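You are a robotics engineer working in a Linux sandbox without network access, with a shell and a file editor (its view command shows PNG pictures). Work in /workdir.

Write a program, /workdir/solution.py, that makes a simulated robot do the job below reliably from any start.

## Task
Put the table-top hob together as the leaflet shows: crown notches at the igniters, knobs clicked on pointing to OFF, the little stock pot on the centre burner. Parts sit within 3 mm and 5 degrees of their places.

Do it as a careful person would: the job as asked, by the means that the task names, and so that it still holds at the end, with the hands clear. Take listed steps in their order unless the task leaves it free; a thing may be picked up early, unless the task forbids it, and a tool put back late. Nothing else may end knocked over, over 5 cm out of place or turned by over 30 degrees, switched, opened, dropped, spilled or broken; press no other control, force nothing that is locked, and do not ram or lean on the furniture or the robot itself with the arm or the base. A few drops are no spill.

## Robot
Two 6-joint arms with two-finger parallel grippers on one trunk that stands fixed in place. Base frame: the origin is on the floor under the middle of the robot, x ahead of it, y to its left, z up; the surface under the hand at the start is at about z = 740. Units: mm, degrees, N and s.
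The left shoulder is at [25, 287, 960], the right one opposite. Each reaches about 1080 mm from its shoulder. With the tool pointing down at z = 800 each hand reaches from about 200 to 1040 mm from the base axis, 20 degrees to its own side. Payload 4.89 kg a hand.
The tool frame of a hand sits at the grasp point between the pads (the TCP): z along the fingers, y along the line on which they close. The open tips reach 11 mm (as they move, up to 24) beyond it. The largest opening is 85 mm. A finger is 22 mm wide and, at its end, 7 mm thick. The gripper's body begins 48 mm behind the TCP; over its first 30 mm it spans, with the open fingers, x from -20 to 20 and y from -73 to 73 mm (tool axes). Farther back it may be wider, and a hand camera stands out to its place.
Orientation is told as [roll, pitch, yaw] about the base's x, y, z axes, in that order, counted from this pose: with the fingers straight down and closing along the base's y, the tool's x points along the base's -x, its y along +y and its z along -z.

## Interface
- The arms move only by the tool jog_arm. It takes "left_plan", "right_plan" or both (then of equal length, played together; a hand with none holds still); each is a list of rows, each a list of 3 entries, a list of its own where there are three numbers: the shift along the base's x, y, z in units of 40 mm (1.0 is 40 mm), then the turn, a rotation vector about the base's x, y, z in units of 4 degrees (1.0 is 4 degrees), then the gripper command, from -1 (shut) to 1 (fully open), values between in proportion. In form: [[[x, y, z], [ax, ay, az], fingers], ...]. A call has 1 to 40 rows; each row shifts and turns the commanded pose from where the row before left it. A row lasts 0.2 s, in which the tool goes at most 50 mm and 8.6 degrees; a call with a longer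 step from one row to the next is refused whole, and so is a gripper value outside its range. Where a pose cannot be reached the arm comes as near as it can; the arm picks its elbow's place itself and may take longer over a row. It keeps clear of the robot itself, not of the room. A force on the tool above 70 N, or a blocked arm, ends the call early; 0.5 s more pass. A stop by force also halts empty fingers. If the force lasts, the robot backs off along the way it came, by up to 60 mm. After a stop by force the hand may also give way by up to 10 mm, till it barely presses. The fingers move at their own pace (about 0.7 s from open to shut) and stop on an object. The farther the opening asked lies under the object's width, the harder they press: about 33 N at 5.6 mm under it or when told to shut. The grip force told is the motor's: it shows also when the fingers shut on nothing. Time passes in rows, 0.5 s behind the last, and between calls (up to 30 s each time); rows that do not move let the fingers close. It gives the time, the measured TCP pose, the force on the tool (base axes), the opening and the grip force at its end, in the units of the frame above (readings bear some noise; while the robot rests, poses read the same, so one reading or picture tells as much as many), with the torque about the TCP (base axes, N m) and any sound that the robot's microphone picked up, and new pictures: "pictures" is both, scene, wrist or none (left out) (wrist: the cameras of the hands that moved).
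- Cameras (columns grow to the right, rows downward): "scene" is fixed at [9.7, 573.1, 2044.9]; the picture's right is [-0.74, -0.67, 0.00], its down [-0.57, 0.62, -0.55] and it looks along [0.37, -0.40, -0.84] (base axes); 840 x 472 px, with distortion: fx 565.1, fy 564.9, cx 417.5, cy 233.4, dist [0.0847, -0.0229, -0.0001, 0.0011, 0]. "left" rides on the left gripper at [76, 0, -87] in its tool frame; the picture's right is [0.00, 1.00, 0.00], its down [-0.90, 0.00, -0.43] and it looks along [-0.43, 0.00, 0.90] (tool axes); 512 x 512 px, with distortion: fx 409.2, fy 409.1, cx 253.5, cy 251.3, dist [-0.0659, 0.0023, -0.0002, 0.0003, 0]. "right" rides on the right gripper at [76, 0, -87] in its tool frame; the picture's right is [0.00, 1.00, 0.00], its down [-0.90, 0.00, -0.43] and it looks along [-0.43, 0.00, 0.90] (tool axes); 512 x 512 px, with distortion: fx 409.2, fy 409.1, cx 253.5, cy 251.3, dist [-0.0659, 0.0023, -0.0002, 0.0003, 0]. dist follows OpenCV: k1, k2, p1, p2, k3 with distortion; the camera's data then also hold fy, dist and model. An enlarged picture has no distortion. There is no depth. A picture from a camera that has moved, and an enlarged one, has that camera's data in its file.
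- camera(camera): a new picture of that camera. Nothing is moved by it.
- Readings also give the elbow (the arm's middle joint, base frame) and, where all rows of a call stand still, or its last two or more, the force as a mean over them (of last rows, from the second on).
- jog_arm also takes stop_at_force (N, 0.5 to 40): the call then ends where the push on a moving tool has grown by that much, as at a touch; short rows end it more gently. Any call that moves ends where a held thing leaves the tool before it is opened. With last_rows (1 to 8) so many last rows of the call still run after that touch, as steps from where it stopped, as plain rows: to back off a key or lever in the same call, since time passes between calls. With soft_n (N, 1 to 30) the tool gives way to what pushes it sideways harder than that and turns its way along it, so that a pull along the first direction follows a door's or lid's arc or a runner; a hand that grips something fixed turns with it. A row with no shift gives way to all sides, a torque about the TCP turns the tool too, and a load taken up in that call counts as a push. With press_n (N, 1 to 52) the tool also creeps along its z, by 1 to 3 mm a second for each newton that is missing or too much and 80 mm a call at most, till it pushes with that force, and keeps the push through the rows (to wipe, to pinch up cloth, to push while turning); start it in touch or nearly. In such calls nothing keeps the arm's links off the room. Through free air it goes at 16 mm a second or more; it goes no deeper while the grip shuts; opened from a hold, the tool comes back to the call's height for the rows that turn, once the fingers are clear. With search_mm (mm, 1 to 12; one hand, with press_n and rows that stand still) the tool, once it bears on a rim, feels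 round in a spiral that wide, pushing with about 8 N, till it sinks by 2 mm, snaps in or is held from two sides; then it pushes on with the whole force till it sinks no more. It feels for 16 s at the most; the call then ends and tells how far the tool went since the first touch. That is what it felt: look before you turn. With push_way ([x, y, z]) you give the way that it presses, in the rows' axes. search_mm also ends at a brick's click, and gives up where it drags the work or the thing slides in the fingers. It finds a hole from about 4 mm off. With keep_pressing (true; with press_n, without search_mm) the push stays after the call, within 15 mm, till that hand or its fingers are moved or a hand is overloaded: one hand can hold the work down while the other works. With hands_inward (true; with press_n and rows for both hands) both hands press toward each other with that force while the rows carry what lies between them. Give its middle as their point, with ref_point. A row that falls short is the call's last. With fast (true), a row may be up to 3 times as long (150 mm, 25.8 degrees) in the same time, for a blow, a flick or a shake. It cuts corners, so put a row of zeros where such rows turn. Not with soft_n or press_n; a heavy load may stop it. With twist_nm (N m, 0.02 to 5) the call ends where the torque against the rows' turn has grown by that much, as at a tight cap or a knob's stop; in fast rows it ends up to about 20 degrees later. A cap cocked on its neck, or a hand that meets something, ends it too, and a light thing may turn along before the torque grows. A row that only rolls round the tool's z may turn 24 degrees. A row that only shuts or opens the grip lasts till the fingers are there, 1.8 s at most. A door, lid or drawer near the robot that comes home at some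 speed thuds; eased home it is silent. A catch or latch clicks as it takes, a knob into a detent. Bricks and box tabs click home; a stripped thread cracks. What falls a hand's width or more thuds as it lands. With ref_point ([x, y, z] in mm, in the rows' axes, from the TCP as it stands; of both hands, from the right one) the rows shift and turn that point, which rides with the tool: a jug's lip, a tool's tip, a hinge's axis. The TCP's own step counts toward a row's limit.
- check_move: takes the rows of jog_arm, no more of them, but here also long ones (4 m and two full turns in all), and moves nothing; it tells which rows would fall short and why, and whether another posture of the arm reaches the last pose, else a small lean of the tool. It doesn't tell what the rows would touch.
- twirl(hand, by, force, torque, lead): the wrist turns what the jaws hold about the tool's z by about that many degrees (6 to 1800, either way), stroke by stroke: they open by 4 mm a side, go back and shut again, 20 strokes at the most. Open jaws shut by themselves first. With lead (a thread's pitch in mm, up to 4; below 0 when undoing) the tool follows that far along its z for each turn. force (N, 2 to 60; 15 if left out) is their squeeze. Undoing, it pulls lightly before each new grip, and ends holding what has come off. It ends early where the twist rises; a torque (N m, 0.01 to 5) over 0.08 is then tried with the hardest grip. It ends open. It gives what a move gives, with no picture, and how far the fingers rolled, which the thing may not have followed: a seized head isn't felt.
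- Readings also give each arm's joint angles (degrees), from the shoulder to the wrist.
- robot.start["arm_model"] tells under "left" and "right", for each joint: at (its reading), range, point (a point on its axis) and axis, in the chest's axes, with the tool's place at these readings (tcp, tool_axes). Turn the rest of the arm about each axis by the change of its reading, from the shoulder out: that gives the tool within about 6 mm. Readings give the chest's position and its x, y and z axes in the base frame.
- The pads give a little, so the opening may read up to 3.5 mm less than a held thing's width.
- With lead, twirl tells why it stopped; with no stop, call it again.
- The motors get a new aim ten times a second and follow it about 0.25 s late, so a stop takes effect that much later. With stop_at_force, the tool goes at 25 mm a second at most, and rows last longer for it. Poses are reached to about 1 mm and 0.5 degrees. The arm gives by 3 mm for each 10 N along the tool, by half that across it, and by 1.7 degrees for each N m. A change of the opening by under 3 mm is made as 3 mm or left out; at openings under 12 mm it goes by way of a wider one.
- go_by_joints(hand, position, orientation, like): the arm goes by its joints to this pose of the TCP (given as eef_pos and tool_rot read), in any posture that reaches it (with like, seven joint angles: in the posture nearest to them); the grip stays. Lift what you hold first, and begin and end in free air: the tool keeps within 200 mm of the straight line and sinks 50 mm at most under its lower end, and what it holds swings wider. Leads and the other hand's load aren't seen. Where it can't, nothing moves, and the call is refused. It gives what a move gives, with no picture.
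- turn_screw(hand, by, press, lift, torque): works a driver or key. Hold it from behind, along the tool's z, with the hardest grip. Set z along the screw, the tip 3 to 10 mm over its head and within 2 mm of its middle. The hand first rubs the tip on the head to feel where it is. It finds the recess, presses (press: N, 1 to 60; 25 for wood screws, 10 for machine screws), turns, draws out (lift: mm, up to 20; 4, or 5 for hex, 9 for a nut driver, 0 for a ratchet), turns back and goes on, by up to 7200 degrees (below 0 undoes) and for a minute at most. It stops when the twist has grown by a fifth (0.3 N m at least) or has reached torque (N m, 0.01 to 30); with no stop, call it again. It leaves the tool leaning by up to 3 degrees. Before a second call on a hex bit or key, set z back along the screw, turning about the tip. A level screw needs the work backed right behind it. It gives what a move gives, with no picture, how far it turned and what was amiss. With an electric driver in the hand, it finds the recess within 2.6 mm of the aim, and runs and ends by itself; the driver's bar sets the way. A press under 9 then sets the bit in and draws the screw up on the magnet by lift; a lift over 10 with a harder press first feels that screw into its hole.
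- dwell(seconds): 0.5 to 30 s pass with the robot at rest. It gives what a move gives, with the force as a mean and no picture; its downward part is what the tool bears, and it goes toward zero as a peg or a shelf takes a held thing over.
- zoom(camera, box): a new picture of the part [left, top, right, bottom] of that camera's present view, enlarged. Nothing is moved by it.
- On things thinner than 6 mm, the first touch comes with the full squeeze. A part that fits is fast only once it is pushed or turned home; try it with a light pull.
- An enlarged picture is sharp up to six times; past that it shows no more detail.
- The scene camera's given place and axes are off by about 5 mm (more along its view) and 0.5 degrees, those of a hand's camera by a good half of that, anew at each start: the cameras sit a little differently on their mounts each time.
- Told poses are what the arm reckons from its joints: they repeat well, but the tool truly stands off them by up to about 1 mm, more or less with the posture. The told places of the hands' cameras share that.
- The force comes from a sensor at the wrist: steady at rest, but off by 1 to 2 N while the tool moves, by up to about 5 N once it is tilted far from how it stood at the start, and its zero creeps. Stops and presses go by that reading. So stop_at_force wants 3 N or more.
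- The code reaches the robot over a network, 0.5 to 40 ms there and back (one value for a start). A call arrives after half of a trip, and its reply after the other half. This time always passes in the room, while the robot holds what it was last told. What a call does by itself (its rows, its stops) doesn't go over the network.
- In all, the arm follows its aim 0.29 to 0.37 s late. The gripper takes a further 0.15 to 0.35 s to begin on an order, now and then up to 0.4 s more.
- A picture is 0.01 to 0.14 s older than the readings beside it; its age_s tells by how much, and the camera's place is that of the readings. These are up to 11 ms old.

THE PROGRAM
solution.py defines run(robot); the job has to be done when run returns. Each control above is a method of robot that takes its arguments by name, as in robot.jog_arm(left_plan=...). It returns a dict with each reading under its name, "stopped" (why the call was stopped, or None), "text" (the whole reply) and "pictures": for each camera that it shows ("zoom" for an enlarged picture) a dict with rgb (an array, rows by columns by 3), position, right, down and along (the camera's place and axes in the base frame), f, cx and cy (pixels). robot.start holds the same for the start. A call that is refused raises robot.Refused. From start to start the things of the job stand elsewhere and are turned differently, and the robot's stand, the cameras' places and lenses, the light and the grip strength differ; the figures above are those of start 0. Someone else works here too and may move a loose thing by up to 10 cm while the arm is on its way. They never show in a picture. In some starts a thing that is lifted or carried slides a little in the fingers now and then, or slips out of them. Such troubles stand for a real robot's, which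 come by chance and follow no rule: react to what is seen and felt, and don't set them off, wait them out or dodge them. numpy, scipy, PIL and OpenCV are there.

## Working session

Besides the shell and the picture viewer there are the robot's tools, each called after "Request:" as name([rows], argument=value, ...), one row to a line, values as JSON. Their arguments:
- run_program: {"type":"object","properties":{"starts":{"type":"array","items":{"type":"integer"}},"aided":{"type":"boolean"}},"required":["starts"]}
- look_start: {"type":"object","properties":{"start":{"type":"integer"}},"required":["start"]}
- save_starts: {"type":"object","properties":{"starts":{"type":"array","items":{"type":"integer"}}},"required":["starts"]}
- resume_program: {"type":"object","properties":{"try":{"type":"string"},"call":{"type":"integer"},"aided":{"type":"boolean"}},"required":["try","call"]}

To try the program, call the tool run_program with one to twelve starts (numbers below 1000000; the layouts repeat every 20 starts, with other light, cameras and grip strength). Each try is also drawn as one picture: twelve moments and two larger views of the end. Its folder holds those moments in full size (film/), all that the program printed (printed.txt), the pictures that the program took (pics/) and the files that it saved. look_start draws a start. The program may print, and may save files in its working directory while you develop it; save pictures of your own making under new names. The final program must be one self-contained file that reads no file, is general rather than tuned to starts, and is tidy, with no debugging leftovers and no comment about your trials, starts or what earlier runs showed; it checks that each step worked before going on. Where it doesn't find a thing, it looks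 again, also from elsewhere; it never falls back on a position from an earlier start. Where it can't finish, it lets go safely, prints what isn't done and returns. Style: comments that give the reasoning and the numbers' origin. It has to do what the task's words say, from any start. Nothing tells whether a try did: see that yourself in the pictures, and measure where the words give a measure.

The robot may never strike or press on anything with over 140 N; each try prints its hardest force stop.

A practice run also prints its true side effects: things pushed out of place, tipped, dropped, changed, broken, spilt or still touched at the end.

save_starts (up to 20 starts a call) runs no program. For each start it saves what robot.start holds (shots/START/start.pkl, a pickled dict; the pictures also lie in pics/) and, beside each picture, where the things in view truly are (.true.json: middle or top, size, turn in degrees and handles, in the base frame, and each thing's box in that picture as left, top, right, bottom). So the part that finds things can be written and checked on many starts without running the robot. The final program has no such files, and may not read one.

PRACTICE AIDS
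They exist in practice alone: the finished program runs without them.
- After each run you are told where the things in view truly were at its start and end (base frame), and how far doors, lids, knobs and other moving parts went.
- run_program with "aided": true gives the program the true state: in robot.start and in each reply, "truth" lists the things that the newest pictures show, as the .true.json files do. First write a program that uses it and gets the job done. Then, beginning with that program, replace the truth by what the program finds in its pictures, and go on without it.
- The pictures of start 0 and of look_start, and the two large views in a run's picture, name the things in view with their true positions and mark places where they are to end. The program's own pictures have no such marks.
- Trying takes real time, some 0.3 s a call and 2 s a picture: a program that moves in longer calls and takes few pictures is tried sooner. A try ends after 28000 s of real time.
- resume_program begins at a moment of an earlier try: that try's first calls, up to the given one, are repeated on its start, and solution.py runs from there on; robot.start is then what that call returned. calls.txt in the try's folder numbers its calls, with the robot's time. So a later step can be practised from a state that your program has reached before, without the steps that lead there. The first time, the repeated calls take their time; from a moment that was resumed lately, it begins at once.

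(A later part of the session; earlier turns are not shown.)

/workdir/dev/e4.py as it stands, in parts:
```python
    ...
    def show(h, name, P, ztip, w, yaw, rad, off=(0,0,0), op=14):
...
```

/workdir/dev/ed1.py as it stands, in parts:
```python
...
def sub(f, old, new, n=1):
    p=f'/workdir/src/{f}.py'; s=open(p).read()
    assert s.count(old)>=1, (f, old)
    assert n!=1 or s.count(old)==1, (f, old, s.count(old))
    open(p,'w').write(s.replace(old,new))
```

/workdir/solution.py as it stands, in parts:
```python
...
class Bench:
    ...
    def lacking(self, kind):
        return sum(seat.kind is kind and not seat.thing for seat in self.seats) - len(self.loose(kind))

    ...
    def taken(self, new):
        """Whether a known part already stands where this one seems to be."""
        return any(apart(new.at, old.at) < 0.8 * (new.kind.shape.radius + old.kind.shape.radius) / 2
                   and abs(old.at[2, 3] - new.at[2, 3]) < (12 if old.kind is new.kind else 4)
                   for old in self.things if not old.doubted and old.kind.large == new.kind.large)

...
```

```bash
cd /workdir && cat src/f_bench.py
```

```text
# ---------------------------------------------------------------- the bench

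# Shares of a part's edges that have to show. Other things pass for up to 0.3 of a small part, and the
# hob's rails for 0.42 of a grate, so a find under SURE counts only when nothing better turns up.
SURE, LIKELY = 0.48, 0.35
STRAY = 100.0  # how far someone may move a loose thing
RELAYS = [pose((PANEL, side * PITCH / 2, 0)) for side in (1, -1)]  # bare panel between the spindles
# Middles of the patches of table that are searched, in the hob's frame, the likely ones first.
PATCHES = [(0, 400), (250, 400), (240, 100), (260, -300), (-20, -430),
           (0, 130), (0, -130), (0, 650), (300, 650), (300, -520), (-20, -600)]


class Thing:
    def __init__(self, kind, at, support, hob):
        self.kind, self.at, self.support = kind, at, support
        self.hob = hob  # as the arm that measured the thing finds it
        self.doubted = False  # it may have moved: still an obstacle, but to be looked for again

    def middle(self):
        return apply(self.at, (0, 0, self.kind.shape.top / 2))

    def on_hob(self):
        return bool(self.at[2, 3] > TABLE + PLATE - 10)


def within_range(thing, points, margin):
    """Whether the thing could touch any of the points if it were moved."""
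    shape, (x, y, z) = thing.kind.shape, thing.at[:3, 3]
    low = points[points[:, 2] < z + shape.top + margin]
    return (np.hypot(low[:, 0] - x, low[:, 1] - y) < shape.radius + STRAY).any()


class Bench:
    """Knows what is where, and takes the hands about without touching any of it."""

    def __init__(self, robot):
        self.arms = [Arm(robot, "left"), Arm(robot, "right")]
        self.seats = seats()
        self.hob_shape, self.leaflet = hob_shape(), leaflet_shape()
        self.hob = None
        self.things, self.trays = [], []
        self.mishaps = []  # which hand had trouble, and in what pose
        self.busy = None  # the arm that is out over the table

    def unfitted(self):
        fitted = [seat.thing for seat in self.seats]
        return [thing for thing in self.things if thing not in fitted]

    def doubted(self):
        return [thing for thing in self.things if thing.doubted]

    def loose(self, kind):
        return [thing for thing in self.unfitted() if thing.kind is kind and not thing.doubted]

    def lacking(self, kind):
        return sum(seat.kind is kind and not seat.thing for seat in self.seats) - len(self.loose(kind))

    def gaps(self, points, but=(), most=30.0):
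        """How far each point is from everything except the table."""
        shapes = [(self.hob_shape, self.hob), (self.leaflet, self.hob)]
        shapes += [(tray, np.eye(4)) for tray in self.trays]
        shapes += [(thing.kind.shape, thing.at) for thing in self.things if thing not in but]
        return np.min([shape.gaps(apply(inverse(where), points), most) for shape, where in shapes], 0)

    def ground(self, points):
        """The points of the table, the trays or the hob's plate that lie under these."""
        points = points * (1, 1, 0) + (0, 0, TABLE)
        for tray in self.trays:
            points[tray.gaps(points) < 0, 2] = TABLE + TRAY
        points[self.hob_shape.solids[0](apply(inverse(self.hob), points) * (1, 1, 0) - (0, 0, 1)), 2] = TABLE + PLATE
        return points

    def places(self, centre, radius, step):
        """A grid of spots where a part may lie. The leaflet is left out: its drawings aren't parts."""
        places = self.ground(grid(span(radius, step), span(radius, step), [0]) + centre)
        x, y, _ = apply(inverse(self.hob), places).T
        return places[(x < 380) | (np.abs(y) > 250)]

    # ------------------------------------------------------------ getting about

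    def lifted(self, arm, start, end, margin):
        """Both poses, raised till the hand and its load pass between them with margin mm to spare."""
        points = hand_points(round(max(arm.opening, arm.order)), 8)
        if arm.load:
            edges = arm.load.kind.shape.thinned(150).points
            points = np.vstack([points, apply(arm.held, edges), apply(arm.held, edges * (1, 1, 0))])
        far = np.linalg.norm((end - start)[:3, 3]) > 80
        # Loose things may have been moved. A load doesn't go high for the tall ones: it could fall.
        strays = [thing for thing in self.unfitted()
                  if far and thing is not arm.load and not (arm.load and thing.kind.large)]
        for level in min(start[2, 3], end[2, 3]) + np.arange(0, 300, 6):
            ends = [shifted(where, (0, 0, max(0, level - where[2, 3]))) for where in (start, end)]
            swept = np.vstack([apply(where, points) for where in [ends[0]] + arm.steps(*ends, 15)])
            if swept[:, 2].min() > TABLE + margin and self.gaps(swept, [arm.load], margin).min() >= margin:
                topmost = not all(arm.reaches(shifted(where, (0, 0, 6)), 2) for where in ends)
                if topmost or not any(within_range(thing, swept, margin) for thing in strays):
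                    break
        return ends

    def route(self, arm, target):
        """The corners of the way on which a small load is least over anything but flat ground.

        If it slips there, it lands upright and free. It goes up onto the hob only at the hob's side,
        and then along the panel, or before, over or behind the burners.
        """
        radius = arm.load.kind.shape.radius
        rim = Shape().circle(radius + 8, 7.5).points  # it drifts as it falls; the 6 mm rails hardly tip it
        start, end = arm.at @ arm.held, target @ arm.held
        (_, y0, z0), (x1, y1, z1) = apply(inverse(self.hob), [start[:3, 3], end[:3, 3]])
        turned = [hand @ arm.held for hand in arm.steps(arm.at, target, 15)]

        def corner(x, y):
            point = apply(self.hob, (x, y, min(z0, z1)))
            near = min(turned, key=lambda where: np.linalg.norm(where[:3, 3] - point))
            return shifted(near, point - near[:3, 3])

        def risk(way):
            middles = np.vstack([np.linspace(a[:3, 3], b[:3, 3], round(apart(a, b) / 8), endpoint=False)
                                 for a, b in zip(way, way[1:])])
            rims = (self.ground(middles)[:, None] + rim).reshape(-1, 3)
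            uneven = (self.gaps(rims, [arm.load], 1.0) < 0) | (rims[:, 2] - self.ground(rims)[:, 2] > 30)
            high_from_the_start = len(way) == 2 and abs(y0) > 250
            return len(middles) * (1 + high_from_the_start / 2) + 4 * uneven.reshape(len(middles), -1).any(1).sum()

        side = np.clip(y0, -290 - radius, 290 + radius)  # 40 mm off the hob's wall, which would hem it in
        ways = [[start, corner(x, side), corner(x, y1), end] for x in (PANEL + 8, -95, x1, 80)]
        ways = [way for way in ways if all(arm.reaches(where @ inverse(arm.held), 4) for where in way[1:3])]
        return [where @ inverse(arm.held) for where in min(ways + [[start, end]], key=risk)]

    def travel(self, arm, target):
        """Up, across and down. A load is carried low and gently, in case it should slip."""
        if self.busy not in (None, arm):
            self.park(self.busy)
        self.busy = arm
        margin, stride = (25, 45) if not arm.load else (12, 20 if arm.load.kind.large else 30)
        winding = arm.load and not arm.load.kind.large and apart(arm.at, target) > 80 and not toppled(arm.load.at)
        corners = self.route(arm, target) if winding else [arm.at, target]
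        way = [where for leg in zip(corners, corners[1:]) for where in self.lifted(arm, *leg, margin)]
        arm.move(*way, stride=stride)
        if way[-1][2, 3] > target[2, 3] + 0.5:
            arm.move(target, stride=5, stop_at_force=10)  # by feel: something may have been moved there

    def park(self, arm):
        """Out to the arm's own side, 280 mm over the tallest thing and clear of the other's reach."""
        target = pose(arm.base + (260, 300 * arm.sign, 190), 30 * arm.sign)
        if self.hob is None:
            arm.move(target)
        else:
            self.travel(arm, target)
        self.busy = None

    def viewpoints(self, arm, point, distance):
        """One steep look at the point and a second from over 30 degrees off, both with a free view."""
        options = []
        for yaw, tilt in grid(np.arange(0, 360, 20), np.arange(10, 56, 5)):
            where = viewpoint(point, distance, yaw, tilt)
            if arm.reaches(where, 25):
                options.append((tilt + 0.05 * abs(arm.posture(where)[1]), where))
        hands = [where for _, where in sorted(options, key=lambda option: option[0])]
        eyes = [where @ LENS for where in hands]

        @functools.cache
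        def free(index):
            sight = point + np.outer(np.linspace(0.25, 1, 20), eyes[index][:3, 3] - point)
            return (self.gaps(apply(hands[index], hand_points(FULL, 8))).min() >= 30
                    and self.gaps(sight, self.doubted()).min() > 15)

        for one, other in itertools.combinations(range(len(hands)), 2):
            if eyes[one][:3, 2] @ eyes[other][:3, 2] < np.cos(np.radians(32)) and free(one) and free(other):
                return hands[one], hands[other]
        return None

    def observer(self, point, distance, arm=None):
        """An arm that can see the point twice (the given one or else the nearer), and from where."""
        for choice in sorted(self.arms, key=lambda a: (a is not arm, np.linalg.norm(a.base - point))):
            looks = self.viewpoints(choice, point, distance)
            if looks:
                return choice, looks
        raise Hitch("no hand can look there")

    def look_from(self, arm, where):
        arm.order = FULL
        self.travel(arm, where)

    # ------------------------------------------------------------ the hob and the cameras

    def find_hob(self):
        arm = self.arms[0]
        self.park(self.arms[1])
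        # From 540 mm the camera takes in 600 mm of table; the first look is straight ahead.
        for x, y in ((600, 70), (600, -150), (600, 300), (800, 70), (450, 70)):
            middle = np.array([x, y, TABLE + PLATE])
            arm.move(viewpoint(middle, 540, 0, 15 if x < 700 else 30))
            view = arm.picture(middle, 999)
            poses = [pose(middle, yaw) for yaw in span(24, 3)]
            shifts = grid(span(250, 4), span(250, 4), [0])
            scores = scan(self.hob_shape, view, poses, shifts, 4, 100)
            turn, shift = np.unravel_index(scores.argmax(), scores.shape)
            where, support = fit(self.hob_shape, shifted(poses[turn], shifts[shift]), [view],
                                 (5, 5, 5, 0.3, 0.3, 2), 5)
            if support > 0.7:
                self.hob, self.busy = where, arm
                return
        raise Hitch("the hob is nowhere in sight")

    def calibrate(self, arm):
        """Finds how the camera really sits on the hand, from looks at the hob from all round."""
        views = []
        # Turning round shows the camera's shift, and the looks at both ends show the hob's yaw.
        for y, yaw, tilt in ((-120, -25, 30), (0, -10, 45), (0, 55, 30), (140, 0, 10), (100, -85, 35),
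                             (0, -140, 20)):
            point = apply(self.hob, (-50, y * arm.sign, 0))
            where = viewpoint(point, 330, yaw * arm.sign, tilt)
            if arm.reaches(where):
                self.look_from(arm, where)
                views.append(arm.picture(point, 150))
        mount_loose, hob = (3, 3, 3, 0.4, 0.4, 0.4), self.hob
        for reach in (5, 2):
            hob, support = fit(self.hob_shape, hob, views, (5, 5, 5, 0.2, 0.2, 1), reach, mount_loose)
        if support < 0.6:
            raise Hitch("the looks at the hob don't agree")
        # Pictures leave the height open by 2 mm, as much as the tips have to spare: so touch the panel.
        spot = hob @ RELAYS[arm.sign < 0] @ pose((0, 0, tip_depth(0)))
        arm.order = 0
        self.travel(arm, shifted(spot, (0, 0, 10)))
        if arm.feel(shifted(spot, (0, 0, -6)), stride=1.5, stop_at_force=3):
            hob = shifted(hob, (0, 0, np.clip(arm.at[2, 3] - spot[2, 3], -3, 3)))
        arm.move(shifted(spot, (0, 0, 40)))
        arm.hob = self.hob = fit(self.hob_shape, hob, views, (2, 2, 0, 0.1, 0.1, 1), 2, mount_loose)[0]
        arm.mount = inverse(views[0].told) @ views[0].pose
        plate = apply(arm.hob, grid(span(90, 10), span(230, 10), [0]))
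        arm.gains = STEEL / np.median(np.vstack([view.colours(plate) for view in views]), 0)

    # ------------------------------------------------------------ the parts

    def locate(self, arm, kind, rough, views, slack, lost=False):
        """A part's pose near the rough one, and its support. One that was lost may lie any way up."""
        if kind.large:
            where, support = refine(kind, rough, views, 3 * slack, leanings(0, 8 * lost, 4))
        else:
            rough = pose(rough[:3, 3], yaw_of(rough))
            where, support = refine(kind, rough, views, slack, leanings(0, 40 if lost else 30, 10))
        if lost and (kind.on_side or kind.on_head):
            leans = leanings(75, 135, 15) * bool(kind.on_side) + leanings(150, 180, 10) * bool(kind.on_head)
            where, support = max((where, support), refine(kind, rough, views, 2 * slack, leans),
                                 key=lambda option: evidence(kind, views, *option))
        levels = [0, TRAY - PLATE, -PLATE] + [seat.at[2, 3] for seat in self.seats if seat.kind is kind]
        level = min(arm.hob[2, 3] + np.array(levels), key=lambda level: abs(level - where[2, 3]))
        if tilt_of(where) < min(10, 260 / kind.shape.radius) and abs(level - where[2, 3]) < 3:  # 4.5 mm at the rim
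            flat = pose((*where[:2, 3], level), yaw_of(where))
            flat = fit(kind.shape, flat, views, (1, 1, 0.3, 0, 0, bool(kind.period)))[0]
            # Two looks disagree by up to a millimetre, which can pass for a lean: so each is judged
            # by itself. And a part that does lean has its middle off the ground.
            singly = np.mean([fit(kind.shape, flat, [view], (1, 1, 0, 0, 0, 0), 1.0)[1] for view in views])
            if singly > 0.9 * support or where[2, 3] < level:
                return flat, max(support, singly * colour_match(kind, views, flat) * exposure(kind, views, flat))
        points = apply(where, kind.fallen.points)
        depths = (self.ground(points) - points)[:, 2] + arm.hob[2, 3] - TABLE - PLATE
        if toppled(where) and abs(depths.max() + 1.3) < 3:  # it lies on its dome or ribs, just clear of its edges
            where = shifted(where, (0, 0, depths.max() + 1.3))
        return where, 0.0 if np.quantile(depths, 0.9) > 3 else support

    def discounted(self, view):
        view.discount(self.hob_shape, self.hob)
        for thing in self.things:
            if not thing.doubted:
                view.discount(thing.kind.shape, thing.at)
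        return view

    def survey(self, kinds, centre, radius, distance, spare):
        """What may be parts of these kinds round the centre, each measured in two close-ups.

        Of each kind it follows up spare guesses more than are lacking.
        """
        arm, looks = self.observer(centre, distance)
        self.look_from(arm, looks[0])
        wide = arm.picture(centre, 1.3 * radius)
        self.trays += felt_patches(wide)
        self.discounted(wide)
        guesses = []
        for kind in kinds:
            lost = next((thing for thing in self.doubted() if thing.kind is kind), None)
            step = 5 if kind.large else 2.5
            places = self.places(centre, radius, step)
            for thing in self.things:
                if not thing.doubted and (thing.kind is kind or not (lost or thing.kind.large)):
                    keep_off = 12 if kind.large else thing.kind.shape.radius
                    places = places[np.hypot(*(places - thing.at[:3, 3])[:, :2].T) > keep_off]
            if lost:  # it may lie on top of something
                places = np.vstack([places + (0, 0, rise) for rise in (0, 15, 30, 45)])
            count = self.lacking(kind) + spare + 2 * bool(lost)
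            guesses += [(kind, where, bool(lost)) for where in candidates(kind, wide, places, step, count, lost)]
        if not guesses:
            return []
        firsts = [arm.close_up(kind, where) for kind, where, _ in guesses]
        self.look_from(arm, looks[1])
        found = []
        for (kind, where, lost), first in zip(guesses, firsts):
            views = [self.discounted(view) for view in (first, arm.close_up(kind, where))]
            options = [self.locate(arm, kind, rough, views, 5, lost)
                       for rough in ([where, at_depth(kind, where, views)] if lost else [where])]
            found.append(Thing(kind, *max(options, key=lambda option: evidence(kind, views, *option)), arm.hob))
        return found

    def accept(self, found, least):
        """Takes in the best finds; each replaces the nearest doubted part of its kind."""
        for new in sorted(found, key=lambda thing: -thing.support):
            if new.support > least and self.lacking(new.kind) > 0 and not self.taken(new):
                doubted = [old for old in self.doubted() if old.kind is new.kind]
                if doubted:
                    self.things.remove(min(doubted, key=lambda old: apart(old.at, new.at)))
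                self.things.append(new)

    def taken(self, new):
        """Whether a known part already stands where this one seems to be."""
        return any(apart(new.at, old.at) < 0.8 * (new.kind.shape.radius + old.kind.shape.radius) / 2
                   and abs(old.at[2, 3] - new.at[2, 3]) < (12 if old.kind is new.kind else 4)
                   for old in self.things if not old.doubted and old.kind.large == new.kind.large)

    def search(self, kinds):
        """Round the places where parts were last known, then patch by patch, till these kinds are all found."""
        patches = [(apply(self.hob, (x, y, TRAY - PLATE * (x > 120 or abs(y) > 250))), 220) for x, y in PATCHES]
        found = []
        for distance, spare in ((420, 0), (340, 2)):
            near = [(thing.middle(), 1.5 * STRAY) for thing in self.doubted() if thing.kind in kinds]
            for centre, radius in near + patches:
                lacking = [kind for kind in dict.fromkeys(kinds) if self.lacking(kind) > 0]
                if not lacking:
                    return
                with contextlib.suppress(Hitch):
                    found += self.survey(lacking, centre, radius, distance, spare)
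                self.accept(found, SURE)
            self.accept(found, LIKELY)

    def measure(self, arm, thing):
        """The pose of a part that was just put down, from two looks."""
        kind = thing.kind
        arm, looks = self.observer(thing.middle(), 380 if kind.large else 260, arm)
        views = []
        for where in looks:
            self.look_from(arm, where)
            views.append(arm.close_up(kind, thing.at))
        thing.at, thing.support = self.locate(arm, kind, thing.at, views, 4)
        thing.hob = arm.hob
```

```bash
cd /workdir && cat src/g_work.py; cat dev/hooks.py; cat dev/drops.py
```

```text
# ---------------------------------------------------------------- planning a grip

ROOM = 11.0  # how much wider than a part the fingers come down over it
SLACK = 5.0  # and how much they open to let it go
SNAP = 1.4  # how far a knob goes down as it clicks
APPROACH = pose((0, 0, 60))  # from here the camera takes a last look at a part
STEEPEST = 70.0  # the hand's greatest lean; past it the forearm would come near the table
TRIES = 10  # goes at one seat
HOVER = 28.0  # height over its seat from which a part is lined up


Plan = collections.namedtuple("Plan", "merit arm thing width grip seat turn")


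def grip_pose(hold, spot, yaw, lean):
    """The hand in the part's frame. Leaning lowers a corner of the pads, so the tips go up."""
    rise = 8 * abs(np.sin(np.radians(lean)))
    tips = pose(np.add(spot, (0, 0, rise)), 0, lean, -hold.cant * np.sign(spot[1]))
    return pose(yaw=yaw) @ tips @ pose((0, 0, tip_depth(hold.width)))


def hover_pose(kind, hand):
    """Over the seat and a little beyond it, so that the camera sees it past the part."""
    beyond = 0 if kind.large else 11 if kind in (BEZEL, KNOB) else kind.shape.radius  # the panel is narrow
    return shifted(hand, pose(yaw=yaw_of(hand))[:3, 0] * beyond + (0, 0, HOVER))


def rate(bench, arm, thing, hand, width, opening):
    """How well the hand gets at the thing from that pose, with the fingers opening mm wider; or None."""
    way = [hand, shifted(hand, (0, 0, 130 if thing.kind is POT else 80)), shifted(hand @ APPROACH, (0, 0, 20))]
    if not all(arm.reaches(where, 25 if toppled(thing.at) else 8) for where in way):
        return None
    cloud = apply(hand, np.vstack([hand_points(round(width + extra), 3) for extra in (0, opening)]))
    gap = bench.gaps(cloud, [thing], 1.0).min()
    if gap <= -1 or cloud[:, 2].min() < TABLE - 0.5:
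        return None
    # The tips always end close over something, so room at the sides is judged 6 mm higher.
    room = bench.gaps(cloud + (0, 0, 6), [thing], 6.0).min()
    troubles = sum(1 + 2 * (abs(wrap(yaw_of(hand) - yaw_of(old))) < 25)
                   for which, old in bench.mishaps if which is arm and apart(hand, old) < 60)
    return 4 * gap + room - abs(arm.posture(hand)[1]) / 90 - troubles


def rate_grips(bench, arm, thing, where, hold, lean, opening):
    """The grips with which this arm gets at the thing if it stands there: (spot, yaw, merit, hand)."""
    grips = []
    for spot, yaw in itertools.product(hold.spots, hold.yaws):
        hand = where @ grip_pose(hold, spot, yaw, lean)
        if opening == ROOM or arm.reaches(hover_pose(thing.kind, hand)):
            grips.append((spot, yaw, rate(bench, arm, thing, hand, hold.width, opening), hand))
    return [grip for grip in grips if grip[2] is not None]


def plans(bench, things, seat, lean):
    """Every way to bring one of the things to the seat in one go."""
    kind = seat.kind
    for arm, hold in itertools.product(bench.arms, kind.holds):
        puts = rate_grips(bench, arm, things[0], arm.hob @ seat.at, hold, lean, SLACK)
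        for thing in things if puts else ():
            for spot, yaw, merit, hand in rate_grips(bench, arm, thing, thing.at, hold, lean, ROOM):
                # The camera should see a crown's notch.
                merit -= 2 * np.cos(np.radians(yaw)) * (kind.period == 360) + abs(lean) / 4 + hold.cost
                grip = grip_pose(hold, spot, yaw, lean)
                for put_spot, put_yaw, put_merit, put in puts:
                    if put_spot == spot and (put_yaw - yaw) % (kind.period or 1) == 0:
                        yield Plan(merit + put_merit - abs(arm.spin(hand, put)) / 90,
                                   arm, thing, hold.width, grip, seat, put_yaw - yaw)


def relay_seats(bench, thing):
    """The free spots on the panel where a small part can wait for a new grip."""
    rim = Shape().circle(thing.kind.shape.radius, 5).points
    return [Seat("relay", thing.kind, spot) for spot in RELAYS
            if not thing.kind.large and bench.gaps(apply(bench.hob @ spot, rim), [thing]).min() > 2]


def choose_plan(bench, things, seat):
    """An upright hand if that does well; else a small lean, a change of hands or a greater lean."""
    waiting = any(apart(things[0].at, bench.hob @ spot) < 10 for spot in RELAYS)
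    relays = [] if waiting else relay_seats(bench, things[0])
    options = []
    for targets, leans in (([seat], [0]), ([seat], [-10, 10]), (relays, [0]), (relays, [-10, 10, -20, 20]),
                           ([seat], [-20, 20, -30, 30]), (relays, [-30, 30])):
        options += [plan for target in targets for lean in leans for plan in plans(bench, things, target, lean)]
        if any(plan.merit > 0 for plan in options):
            break
    return max(options, key=lambda plan: plan.merit, default=None)


def free_spots(bench, thing):
    """A few spots on the felt with room for the part to fall over, the roomiest and nearest first."""
    spots = bench.ground(grid(span(800, 25), span(800, 25), [0]) + thing.at[:3, 3])
    spots = spots[spots[:, 2] == TABLE + TRAY]
    around = grid(span(60, 10), span(60, 10), [7])
    points = (spots[:, None] + around).reshape(-1, 3)
    free = (bench.gaps(points, [thing], 6.0) > 5) & (bench.ground(points)[:, 2] == TABLE + TRAY)
    room = np.where(free.reshape(-1, len(around)), 70, np.hypot(*around[:, :2].T)).min(1)
    merits = np.where(room > thing.kind.shape.radius + 10,
                      room - np.linalg.norm(spots - thing.at[:3, 3], axis=1) / 10, -np.inf)
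    chosen = []
    while len(chosen) < 4 and np.isfinite(merits).any():
        chosen.append(spots[merits.argmax()])
        merits[np.linalg.norm(spots - chosen[-1], axis=1) < 60] = -np.inf
    return chosen


def tippings(bench, arm, thing, hold, lean, tilts, spots):
    """Ways to take a fallen part with the hand at this lean to its axis, and set it down at one of the tilts."""
    tilts = [tilt for tilt in tilts if abs(abs(lean) - tilt) < STEEPEST]
    # The pads' leading corner reaches 4.2 mm past the spot of the hold, along the part's axis.
    sin, cos = np.sin(np.radians(lean)).round(3), np.cos(np.radians(lean))
    inset = 4.2 / (abs(sin) + abs(cos))
    corner = pose(((inset - 11) * np.sign(sin * cos), 0, tip_depth(hold.width) - inset))
    picks = []
    for spot, yaw in itertools.product(hold.spots, hold.yaws) if tilts else ():
        hand = thing.at @ pose(yaw=yaw) @ pose(spot, 0, lean) @ corner
        if tilt_of(hand) < STEEPEST and abs(hand[2, 1]) < 0.14:  # it turns about a level closing line
            picks.append((rate(bench, arm, thing, hand, hold.width, ROOM), yaw, hand))
    picks = [pick for pick in picks if pick[0] is not None]
    if not picks:
        return
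    merit, yaw, hand = max(picks, key=lambda pick: pick[0])
    grip = inverse(thing.at) @ hand
    for spot, tilt, heading in itertools.product(spots, tilts, range(0, 360, 45)):
        turned = pose(yaw=heading, pitch=-np.copysign(tilt, lean)) @ pose(yaw=-yaw)
        points = apply(turned, thing.kind.fallen.points)
        end = shifted(turned, spot - (*points.mean(0)[:2], points[:, 2].min()))
        put_merit = rate(bench, arm, thing, end @ grip, hold.width, SLACK)
        if put_merit is not None:
            cost = apart(thing.at, end) / 25 + abs(arm.spin(hand, end @ grip)) / 90
            cost += max(tilt_of(hand), tilt_of(end @ grip)) / 4 + tilt / 5
            yield Plan(merit + put_merit - cost, arm, thing, hold.width, grip,
                       Seat("felt", thing.kind, inverse(arm.hob) @ end), 0)


def choose_tipping(bench, thing):
    """A plan in which the hand leans one way to take a fallen part and the other way to set it down.

    Over flat ground that makes 105 degrees or so. It stands up a part that lies on its side, and takes
    one that is upside down past its balance (at 85 degrees or so), so that it falls upright. From the
    hob, or where else the hand has no room to lean, the part is first only moved into the open.
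    """
    kind, now = thing.kind, tilt_of(thing.at)
    hold, tilts = (kind.on_side, (0, 12, 24)) if kind.on_side and now < 140 else (kind.on_head, (60, 72, 78))
    spots = free_spots(bench, thing)
    elsewhere = [spot for spot in spots if np.linalg.norm(spot - thing.middle()) > 50]
    for ends, places, step in [(tilts, spots, 4), ([now], elsewhere, 12)][thing.on_hob():] if hold else ():
        options = [plan for arm in bench.arms for lean in span(180, step)
                   for plan in tippings(bench, arm, thing, hold, lean, ends, places)]
        if options:
            return max(options, key=lambda plan: plan.merit)
    return None


# ---------------------------------------------------------------- picking and placing


def take(bench, plan):
    arm, thing, kind = plan.arm, plan.thing, plan.thing.kind
    arm.order = plan.width + ROOM
    bench.travel(arm, thing.at @ plan.grip @ APPROACH)
    if not toppled(thing.at):  # for those the hand leans too far to see well
        view = arm.close_up(kind, thing.at)
        where, support = fit(kind.shape, thing.at, [view], (2, 2, 0.2, 0.2, 0.2, 1.5 * bool(kind.period)), 2.5)
        if support < LIKELY or colour_match(kind, [view], where) < 0.55:
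            raise Hitch("it isn't where it was")
        thing.at = where
    hand = thing.at @ plan.grip
    # Two stages: the second makes up for what the first was off by.
    arm.move(hand @ pose((0, 0, 14)), stride=5, stop_at_force=6)
    arm.feel(hand, stride=4, stop_at_force=6)
    if arm.miss(hand) > 2.5:
        raise Hitch("the fingers met something")
    arm.grip(0)
    arm.load, arm.width, arm.held, arm.origin = thing, plan.width, inverse(arm.at) @ thing.at, arm.at
    if abs(arm.opening - plan.width) > 3:
        let_go(arm)
        raise Hitch("the grip isn't of the right width")


def holding(arm):
    return arm.load is not None and arm.opening > max(0.8, arm.width - 6)


def look_at_load(arm):
    """Finds how the part sits in the fingers now: it may have sagged or slid."""
    if not holding(arm):
        raise Hitch("it slipped out")
    kind, expected = arm.load.kind, arm.at @ arm.held
    view = arm.close_up(kind, expected)
    tips = arm.at @ pose((0, 0, 5 - tip_depth(arm.width)))
    turns = grid(span(8, 2), span(16, 2), [0]) if kind.large else grid(span(5, 5), span(20, 5), [0])
    poses = [tips @ nudge(np.r_[0, 0, 0, turn]) @ inverse(tips) @ expected for turn in turns]
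    shifts = grid(span(8, 1), [0], span(6, 1)) @ arm.at[:3, :3].T
    scores = scan(kind.shape, view, poses, shifts, 1.5)
    turn, shift = np.unravel_index(scores.argmax(), scores.shape)
    # One picture hardly tells a small part's lean from a shift, so it counts only if it shows plainly.
    kept, slid = (fit(kind.shape, start, [view], (1, 1, 0.7, lean, lean, 1.5 * bool(kind.period)))
                  for start, lean in ((expected, 1.5 * kind.large), (shifted(poses[turn], shifts[shift]), 1.5)))
    where, support = slid if slid[1] > kept[1] + 0.06 else kept
    if support < LIKELY:
        raise Hitch("it can't be made out in the fingers")
    if kind is POT:
        # No handle shows, but a pot that has gone sideways has swung about the fingers.
        (x0, y0, _), (x1, y1, _) = (apply(inverse(at), tips[:3, 3]) for at in (expected, where))
        where = where @ pose(yaw=np.degrees(np.arctan2(y1, x1) - np.arctan2(y0, x0)))
    arm.held = inverse(arm.at) @ where


def sight_seat(arm, seat):
    """The seat's pose as this same camera sees it now, so that its errors cancel with the load's."""
    where = arm.hob @ seat.at
    if seat.landmark is None:
        return where
    shape = Shape().add(seat.landmark).add(arm.load.kind.shape, inverse(where) @ arm.at @ arm.held, edges=False)
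    view = arm.picture(where[:3, 3], max(55, 1.2 * np.abs(seat.landmark.points).max()))
    seen, support = fit(shape, where, [view], (1.5, 1.5, 0.1, 0, 0, 0), 2.0)
    if support < LIKELY:
        raise Hitch("its seat doesn't look right")
    return seen


def put(bench, arm, seat, turn):
    def hand_for(where):
        return where @ pose(yaw=turn) @ inverse(arm.held)

    def depth():
        return seat.kind.shape.top - apply(inverse(arm.held), (0, 0, -tip_depth(arm.width)))[2]

    taken = depth()
    arm.move(shifted(arm.at, (0, 0, 30)), stride=8)
    look_at_load(arm)
    if depth() < 0.55 * taken:
        raise Hitch("it hangs by its edge")
    hover = hover_pose(seat.kind, hand_for(arm.hob @ seat.at))
    bench.travel(arm, bench.lifted(arm, hover, hover, 8)[0])
    look_at_load(arm)
    hand = hand_for(sight_seat(arm, seat))
    fingers = apply(hand, hand_points(round(arm.width), 3))
    if not arm.reaches(hand, 0) or bench.gaps(fingers, [arm.load], 1.0).min() < -2.5:
        raise Hitch("it has slid too far in the fingers")
    bench.travel(arm, shifted(hand, (0, 0, HOVER)))
    for height in (19, 12):
        arm.move(shifted(hand, (0, 0, height)), stride=5, stop_at_force=6)
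    sink(arm, seat, hand)
    let_go(arm)


def sink(arm, seat, hand):
    """Lowers the part till its seat bears it."""
    kind = seat.kind
    clicks = kind is KNOB and seat.landmark is not None
    goal = (hand @ arm.held)[2, 3] + SNAP * clicks

    def proud():
        if not holding(arm):
            raise Hitch("it slipped out")
        return (arm.at @ arm.held)[2, 3] - goal

    arm.feel(shifted(hand, (0, 0, -3)), stride=2, stop_at_force=7 if kind is POT else 4)  # it weighs 7 N
    if proud() > 1.2:
        # It stands on a lead-in: push a little harder, and give way sideways.
        arm.rise(-3 - proud(), stride=1.5, stop_at_force=10, soft_n=2)
    if proud() > 2.5:
        look_at_load(arm)  # it may be home after all, having slid down in the fingers
    if proud() > 2.5 and not kind.large:
        arm.jog([STILL] * 3, press_n=10, search_mm=4, push_way=[0, 0, -1])
    for aside in ((2, 0), (-2, 0), (0, 2), (0, -2)) if kind in (CENTRE_GRATE, SIDE_GRATE) else ():
        if proud() > 2.5:  # a foot is on a rail; the pocket has 1.5 mm of play
            arm.feel(shifted(hand, (*aside, 12)), stride=3)
            arm.feel(shifted(hand, (*aside, -3)), stride=2, stop_at_force=4)
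    if proud() > 2.5:
        raise Hitch("it doesn't sink into its seat")
    if clicks:
        # A push fit takes 30 N at most, for which the arm gives 9 mm. It lets go again at over 15 N.
        arm.rise(-18, stride=1.5, stop_at_force=30)
        if not arm.rise(24, stride=1, stop_at_force=4) or proud() > 2:
            raise Hitch("it hasn't clicked on")


def tip_over(bench, arm, seat):
    """Turns a fallen part over in the air and lets it go where it touches down."""
    hand = arm.hob @ seat.at @ inverse(arm.held)
    bench.travel(arm, shifted(hand, (0, 0, 15)))
    arm.feel(shifted(hand, (0, 0, -4)), stride=2, stop_at_force=4)
    arm.load.doubted = True  # it settles as it will
    let_go(arm)


def let_go(arm):
    arm.load.at, arm.load = arm.at @ arm.held, None
    arm.grip(arm.opening + SLACK + 1)
    arm.move(arm.at @ pose((0, 0, 45)), stride=10)


def set_down(bench, arm, grip):
    """Puts the load on a free spot of the panel or back where it came from, whichever is nearer."""
    hands = [arm.origin]
    for seat in relay_seats(bench, arm.load):
        for yaw in range(0, 360, 15):
            hand = arm.hob @ seat.at @ pose(yaw=yaw) @ grip
            fingers = apply(hand, hand_points(round(arm.width + SLACK), 3))
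            if arm.reaches(hand) and bench.gaps(fingers + (0, 0, 2), [arm.load]).min() > 1:
                hands.append(hand)
    hand = min(hands, key=lambda hand: arm.miss(hand) + abs(arm.spin(arm.at, hand)))
    if apart(arm.at, hand) > 5:
        arm.rise(HOVER, stride=5, stop_at_force=30)
    bench.travel(arm, shifted(hand, (0, 0, HOVER)))
    arm.feel(hand, stride=3, stop_at_force=4)
    let_go(arm)


def recover(bench, plan):
    """Leaves the hand empty and clear, and the part to be looked for again."""
    arm = plan.arm
    bench.mishaps += [(arm, arm.at), (arm, plan.thing.at @ plan.grip)]
    plan.thing.doubted = True
    with contextlib.suppress(Hitch):
        if holding(arm):
            set_down(bench, arm, plan.grip)
    with contextlib.suppress(Hitch):
        if holding(arm):
            arm.rise(-150, stride=4, stop_at_force=4)
        if arm.load:
            let_go(arm)
        else:
            arm.move(arm.at @ pose((0, 0, 45)), stride=10)


def fault(thing, seat):
    """What is wrong with the way the part sits, or None. The limits are a little under the task's.

    Nothing centres the pot, so there the limit also leaves a millimetre for the error in measuring.
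    """
    off = inverse(thing.hob @ seat.at) @ thing.at
    if np.hypot(*off[:2, 3]) > (2.0 if seat.kind is POT else 2.7) or abs(off[2, 3]) > 2:
        return "it sits off its place"
    if tilt_of(off) > 4.5 or abs(wrap(yaw_of(off), seat.kind.period or 1)) > 3.5:
        return "it sits askew"
    return None


def bring(bench, seat):
    """Takes a part to its seat, or to the panel on its way there."""
    things = bench.loose(seat.kind)
    for thing in things:
        if seat.kind is not KNOB and not fault(thing, seat):  # it fell into place; a knob needs its push
            seat.thing = thing
            return
    # One that has fallen over or is already on the hob goes first, since it may be in the way.
    first = [thing for thing in things if toppled(thing.at) or thing.on_hob()]
    for group in filter(None, [[thing] for thing in first] + [[thing for thing in things if thing not in first]]):
        plan = choose_tipping(bench, group[0]) if toppled(group[0].at) else choose_plan(bench, group, seat)
        if plan:
            break
    else:
        for thing in things:
            thing.doubted = True  # it may have been measured badly
        raise Hitch("there is no way to grip it")
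    arm, thing = plan.arm, plan.thing
    try:
        take(bench, plan)
        if toppled(thing.at):
            tip_over(bench, arm, plan.seat)
            return
        put(bench, arm, plan.seat, plan.turn)
        bench.measure(arm, thing)
        if thing.support < LIKELY:
            raise Hitch("it isn't where it was put")
    except Hitch:
        recover(bench, plan)
        raise
    if plan.seat is seat:
        problem = fault(thing, seat)
        if problem:
            raise Hitch(problem)
        seat.thing = thing


def assemble(bench):
    bench.find_hob()
    for arm in bench.arms:
        bench.calibrate(arm)
    bench.search([seat.kind for seat in bench.seats])
    for seat in bench.seats:
        tries = 0
        while not seat.thing:
            tries += 1
            if tries > TRIES:
                return  # what follows would stand on it or come out of order
            bench.search([seat.kind])
            if not bench.loose(seat.kind):
                raise Hitch(f"{seat.name}: it is nowhere to be seen")
            try:
                bring(bench, seat)
            except Hitch as hitch:
                print(f"{seat.name}: {hitch}")


def run(robot):
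    bench = Bench(robot)
    try:
        assemble(bench)
    except Hitch as hitch:
        print(hitch)
    with contextlib.suppress(Hitch):
        bench.park(bench.busy or bench.arms[0])
    left = [seat.name for seat in bench.seats if not seat.thing]
    print("Not done: " + ", ".join(left) if left else "The hob is put together.")


# ======== development hooks (not part of the solution)
import sys, time, pickle, traceback, os
np.set_printoptions(precision=2, suppress=True, linewidth=200)
_LOG = open("log.txt", "w", buffering=1)
_T = {"t": 0.0, "n": 0, "calls": 0, "bench": None}
def _log(*a): print(f"[{_T['calls']} {_T['t']:.0f}s]", *a, file=_LOG)
def _p(w): return f"{w[:3,3].round(2)} y{yaw_of(w):.1f} t{tilt_of(w):.1f}"
def _h(w): return _p(inverse(_T["bench"].hob) @ w) if _T["bench"].hob is not None else _p(w)
_print = print
def print(*a, **k):
    _print(*a, **k)
    if "file" not in k: _log("PRINT", *a)
_binit = Bench.__init__
def _bi(self, robot): _binit(self, robot); _T["bench"] = self
Bench.__init__ = _bi
_jog = Arm.jog
def _j(self, rows, **o):
    r = _jog(self, rows, **o); _T["t"] = r["t"]; _T["calls"] += 1
    extra = [l[:200] for l in r["text"].split("\n") if l and not l.startswith(("left_", "right_", "chest", "t:")) and "joints allow" not in l]
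    if o or extra or not np.any([np.abs(np.r_[x]).max() for x in rows]):
        _log("  jog", self.side, len(rows), o, _h(self.at), "F", r[self.side + "_contact_force"], "w", self.opening, "g", r[self.side + "_grip_force"], extra)
    return r
Arm.jog = _j
_pic = Arm.picture
def _pc(self, point, radius):
    v = _pic(self, point, radius); _T["calls"] += 1; v.n = _T["calls"]
    os.makedirs("v", exist_ok=True)
    cv2.imwrite(f"v/{v.n}.png", np.round(v.rgb / self.gains)[..., ::-1].astype(np.uint8))
    pickle.dump(dict(gains=self.gains, f=v.f, centre=v.centre, told=v.told, mount=self.mount, at=self.at, opening=self.opening, hob=self.hob, side=self.side, held=self.held, load=self.load and self.load.kind.name), open(f"v/{v.n}.pkl", "wb"))
    return v
Arm.picture = _pc
_fit = fit
def fit(shape, where, views, loose, *a, **k):
    w, s = _fit(shape, where, views, loose, *a, **k)
    who = sys._getframe(1).f_code.co_name
    if who not in ("refine", "locate", "<listcomp>"):
        d = inverse(where) @ w
        _log("  fit", who, [v.n for v in views], _h(w), "d", d[:3, 3].round(2), turn_between(np.eye(4), d).round(1), f"s{s:.2f}")
    return w, s
_refine = refine
def refine(kind, rough, views, slack, leans):
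    w, s = _refine(kind, rough, views, slack, leans)
    _log("  refine", kind.name, [v.n for v in views], _h(rough), "->", _h(w), f"s{s:.2f} e{evidence(kind, views, w, s):.0f}")
    return w, s
_cal = Bench.calibrate
def _c(self, arm):
    _cal(self, arm); _log("CAL", arm.side, arm.hob[:3, 3].round(2), turn_between(np.eye(4), arm.hob).round(2), arm.mount[:3, 3].round(2), arm.gains)
Bench.calibrate = _c
_sur = Bench.survey
def _s(self, kinds, centre, *a):
    _log("SURVEY", apply(inverse(self.hob), centre).round(), a, [k.name for k in kinds][:3])
    try: return _sur(self, kinds, centre, *a)
    except Hitch as h: _log("  survey hitch", h); raise
Bench.survey = _s
_acc = Bench.accept
def _a(self, found, least):
    n = list(self.things); _acc(self, found, least)
    for t in self.things:
        if t not in n: _log("  FOUND", t.kind.name, _h(t.at), f"s{t.support:.2f}")
Bench.accept = _a
_cand = candidates
def candidates(kind, view, places, step, count, lost):
    out = _cand(kind, view, places, step, count, lost)
    for w in out: _log("  cand", kind.name, _h(w), f"c{scan(kind.shape, view, [w], np.zeros((1, 3)), step)[0, 0] * colour_share(kind, view, w)[0]:.2f}")
    return out
_cp = choose_plan
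def choose_plan(bench, things, seat):
    t = time.process_time(); p = _cp(bench, things, seat)
    if p is None: _log("NOPLAN", seat.name, [_h(x.at) for x in things], f"cpu {time.process_time()-t:.1f}"); return p
    _log("PLAN", seat.name, "->", p.seat.name, p.arm.side, _h(p.thing.at), "grip", _p(p.grip), "turn", p.turn, f"merit {p.merit:.1f} cpu {time.process_time()-t:.1f}")
    return p
_ct = choose_tipping
def choose_tipping(bench, thing):
    t = time.process_time(); p = _ct(bench, thing)
    if p is None: _log("NOTIP", thing.kind.name, _h(thing.at), f"cpu {time.process_time()-t:.1f}"); return p
    _log("TIP", thing.kind.name, p.arm.side, _h(thing.at), "hand", _h(thing.at @ p.grip), "->", _p(p.seat.at), "hand", _p(p.seat.at @ p.grip), f"merit {p.merit:.1f} cpu {time.process_time()-t:.1f}")
    return p
_lal = look_at_load
def look_at_load(arm):
    old = arm.held; _lal(arm); d = arm.held @ inverse(old)
    _log("  held", _p(arm.held), "moved", (arm.held - old)[:3, 3].round(2), turn_between(old, arm.held).round(1))
_sink = sink
def sink(arm, seat, hand, *a):
    _log("  goal", _h(hand), "now off", (arm.at - hand)[:3, 3].round(2), turn_between(hand, arm.at).round(1))
    try: _sink(arm, seat, hand, *a)
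    finally: _log("  SUNK", seat.name, "off", (arm.at - hand)[:3, 3].round(2), turn_between(hand, arm.at).round(1))
_fault = fault
def fault(thing, seat):
    f = _fault(thing, seat)
    if apart(thing.at, thing.hob @ seat.at) < 30: _log("RESULT", seat.name, _p(inverse(thing.hob @ seat.at) @ thing.at), f"s{thing.support:.2f}", f)
    return f
_route = Bench.route
def _rt(self, arm, target):
    w = _route(self, arm, target); _log("  route", [(inverse(self.hob) @ c @ arm.held)[:3, 3].round() for c in w]); return w
Bench.route = _rt
_run = run
def run(robot):
    try: _run(robot)
    except Exception:
        _log(traceback.format_exc()); raise
    finally: _print(f"t {_T['t']:.0f} cpu {time.process_time():.0f}")
_slab = Shape.slab
def _sl(self, corners, top): self.corners = corners; return _slab(self, corners, top)
Shape.slab = _sl
def _dump(bench):
    st = bench.arms[0].robot.start
    start = {"arm_model": st["arm_model"], "chest position": st["chest position"],
             "pictures": {s: {k: st["pictures"][s][k] for k in ("f", "cx", "cy")} for s in ("left", "right")}}
    os.makedirs("state", exist_ok=True)
    pickle.dump(dict(start=start, arms=[(a.mount, a.hob, a.order) for a in bench.arms], hob=bench.hob, gains=[a.gains for a in bench.arms],
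                     things=[(t.kind.name, t.at, t.support, t.doubted) for t in bench.things],
                     seats=[bench.things.index(s.thing) if s.thing else None for s in bench.seats],
                     trays=[t.corners for t in bench.trays], busy=bench.busy and bench.busy.side, mishaps=[(a.side, m) for a, m in bench.mishaps]),
                open(f"state/{_T['calls']}.pkl", "wb"))
_bring = bring
def bring(bench, seat): _dump(bench); return _bring(bench, seat)
_search = Bench.search
def _se(self, kinds):
    if any(self.lacking(k) > 0 for k in kinds): _dump(self)
    return _search(self, kinds)
Bench.search = _se

# ======== development: lets go of the load at random moments of a carry
import random
_R = random.Random()
_jog2 = Arm.jog
_RATE = 0.0045
def _dj(self, rows, **o):
    who = [f.name for f in traceback.extract_stack()]
    if self.load is not None and self.order == 0 and "put" in who and "sink" not in who and "let_go" not in who and holding(self):
        k = next((i for i in range(len(rows)) if _R.random() < _RATE), None)
        if k is not None:
            wide = self.opening + 9
            plan = [[[float(v) / 40 for v in s], [float(v) / 4 for v in t], -1.0 if i < k - 1 else float(2 * wide / FULL - 1)]
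                    for i, (s, t) in enumerate((list(rows) + [STILL] * 3)[:k + 2])][:40]
            r = self.take_in(self.robot.jog_arm(**{self.side + "_plan": plan}, pictures="none")); _T["calls"] += 1
            _log("INJECTED", self.load.kind.name, _h(self.at @ self.held))
            r = _jog2(self, [STILL] * 2)
            r["stopped"] = "injected: the held thing left the tool"
            return r
    return _jog2(self, rows, **o)
Arm.jog = _dj
```

```bash
cd /workdir && cat dev/ed1.py dev/sum.sh dev/mk.sh && python3 - <<'E'
import sys; sys.path.insert(0,'dev')
from ed1 import sub
sub('f_bench', '''# Shares of a part's edges that have to show. Other things pass for up to 0.3 of a small part, and the
# hob's rails for 0.42 of a grate, so a find under SURE counts only when nothing better turns up.
SURE, LIKELY = 0.48, 0.35
''', '''# Shares of a part's edges that have to show. Chance alone gives a quarter or so, hence a find under
# SURE counts only when nothing better turns up.
SURE, LIKELY = 0.48, 0.35
''')
sub('f_bench', '''            if new.support > least and self.lacking(new.kind) > 0 and not self.taken(new):
''', '''            doubt = 0.08 * new.kind.large  # any two straight rails make half a grate
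            if new.support > least + doubt and self.lacking(new.kind) > 0 and not self.taken(new):
''')
E
rm -rf bak/src028; cp -r src bak/src028; sh dev/mk.sh; python3 -c "import ast;ast.parse(open('solution.py').read())"; awk 'length>120{print FILENAME": "FNR": "length}' src/*.py; awk 'length>110' src/*.py | wc -l
```

```text
import re
def sub(f, old, new, n=1):
    p=f'/workdir/src/{f}.py'; s=open(p).read()
    assert s.count(old)>=1, (f, old)
    assert n!=1 or s.count(old)==1, (f, old, s.count(old))
    open(p,'w').write(s.replace(old,new))
#!/bin/sh
# summary of runs: dev/sum.sh 013
for d in /workdir/runs/$1_*; do echo "== $d: $(grep -c RESULT $d/log.txt) results; $(tail -n 1 $d/printed.txt)"; grep -E "PRINT|Error|Traceback|heard|-> relay" $d/log.txt | grep -v "heard: snap'" | sed -E 's/jog.*(heard[^]]*)\].*/\1/' | cut -c1-170; done
cd /workdir && cat src/*.py dev/hooks.py $@ > solution.py && python -c "import ast;ast.parse(open('solution.py').read())" && date
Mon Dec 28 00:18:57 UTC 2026
20
```

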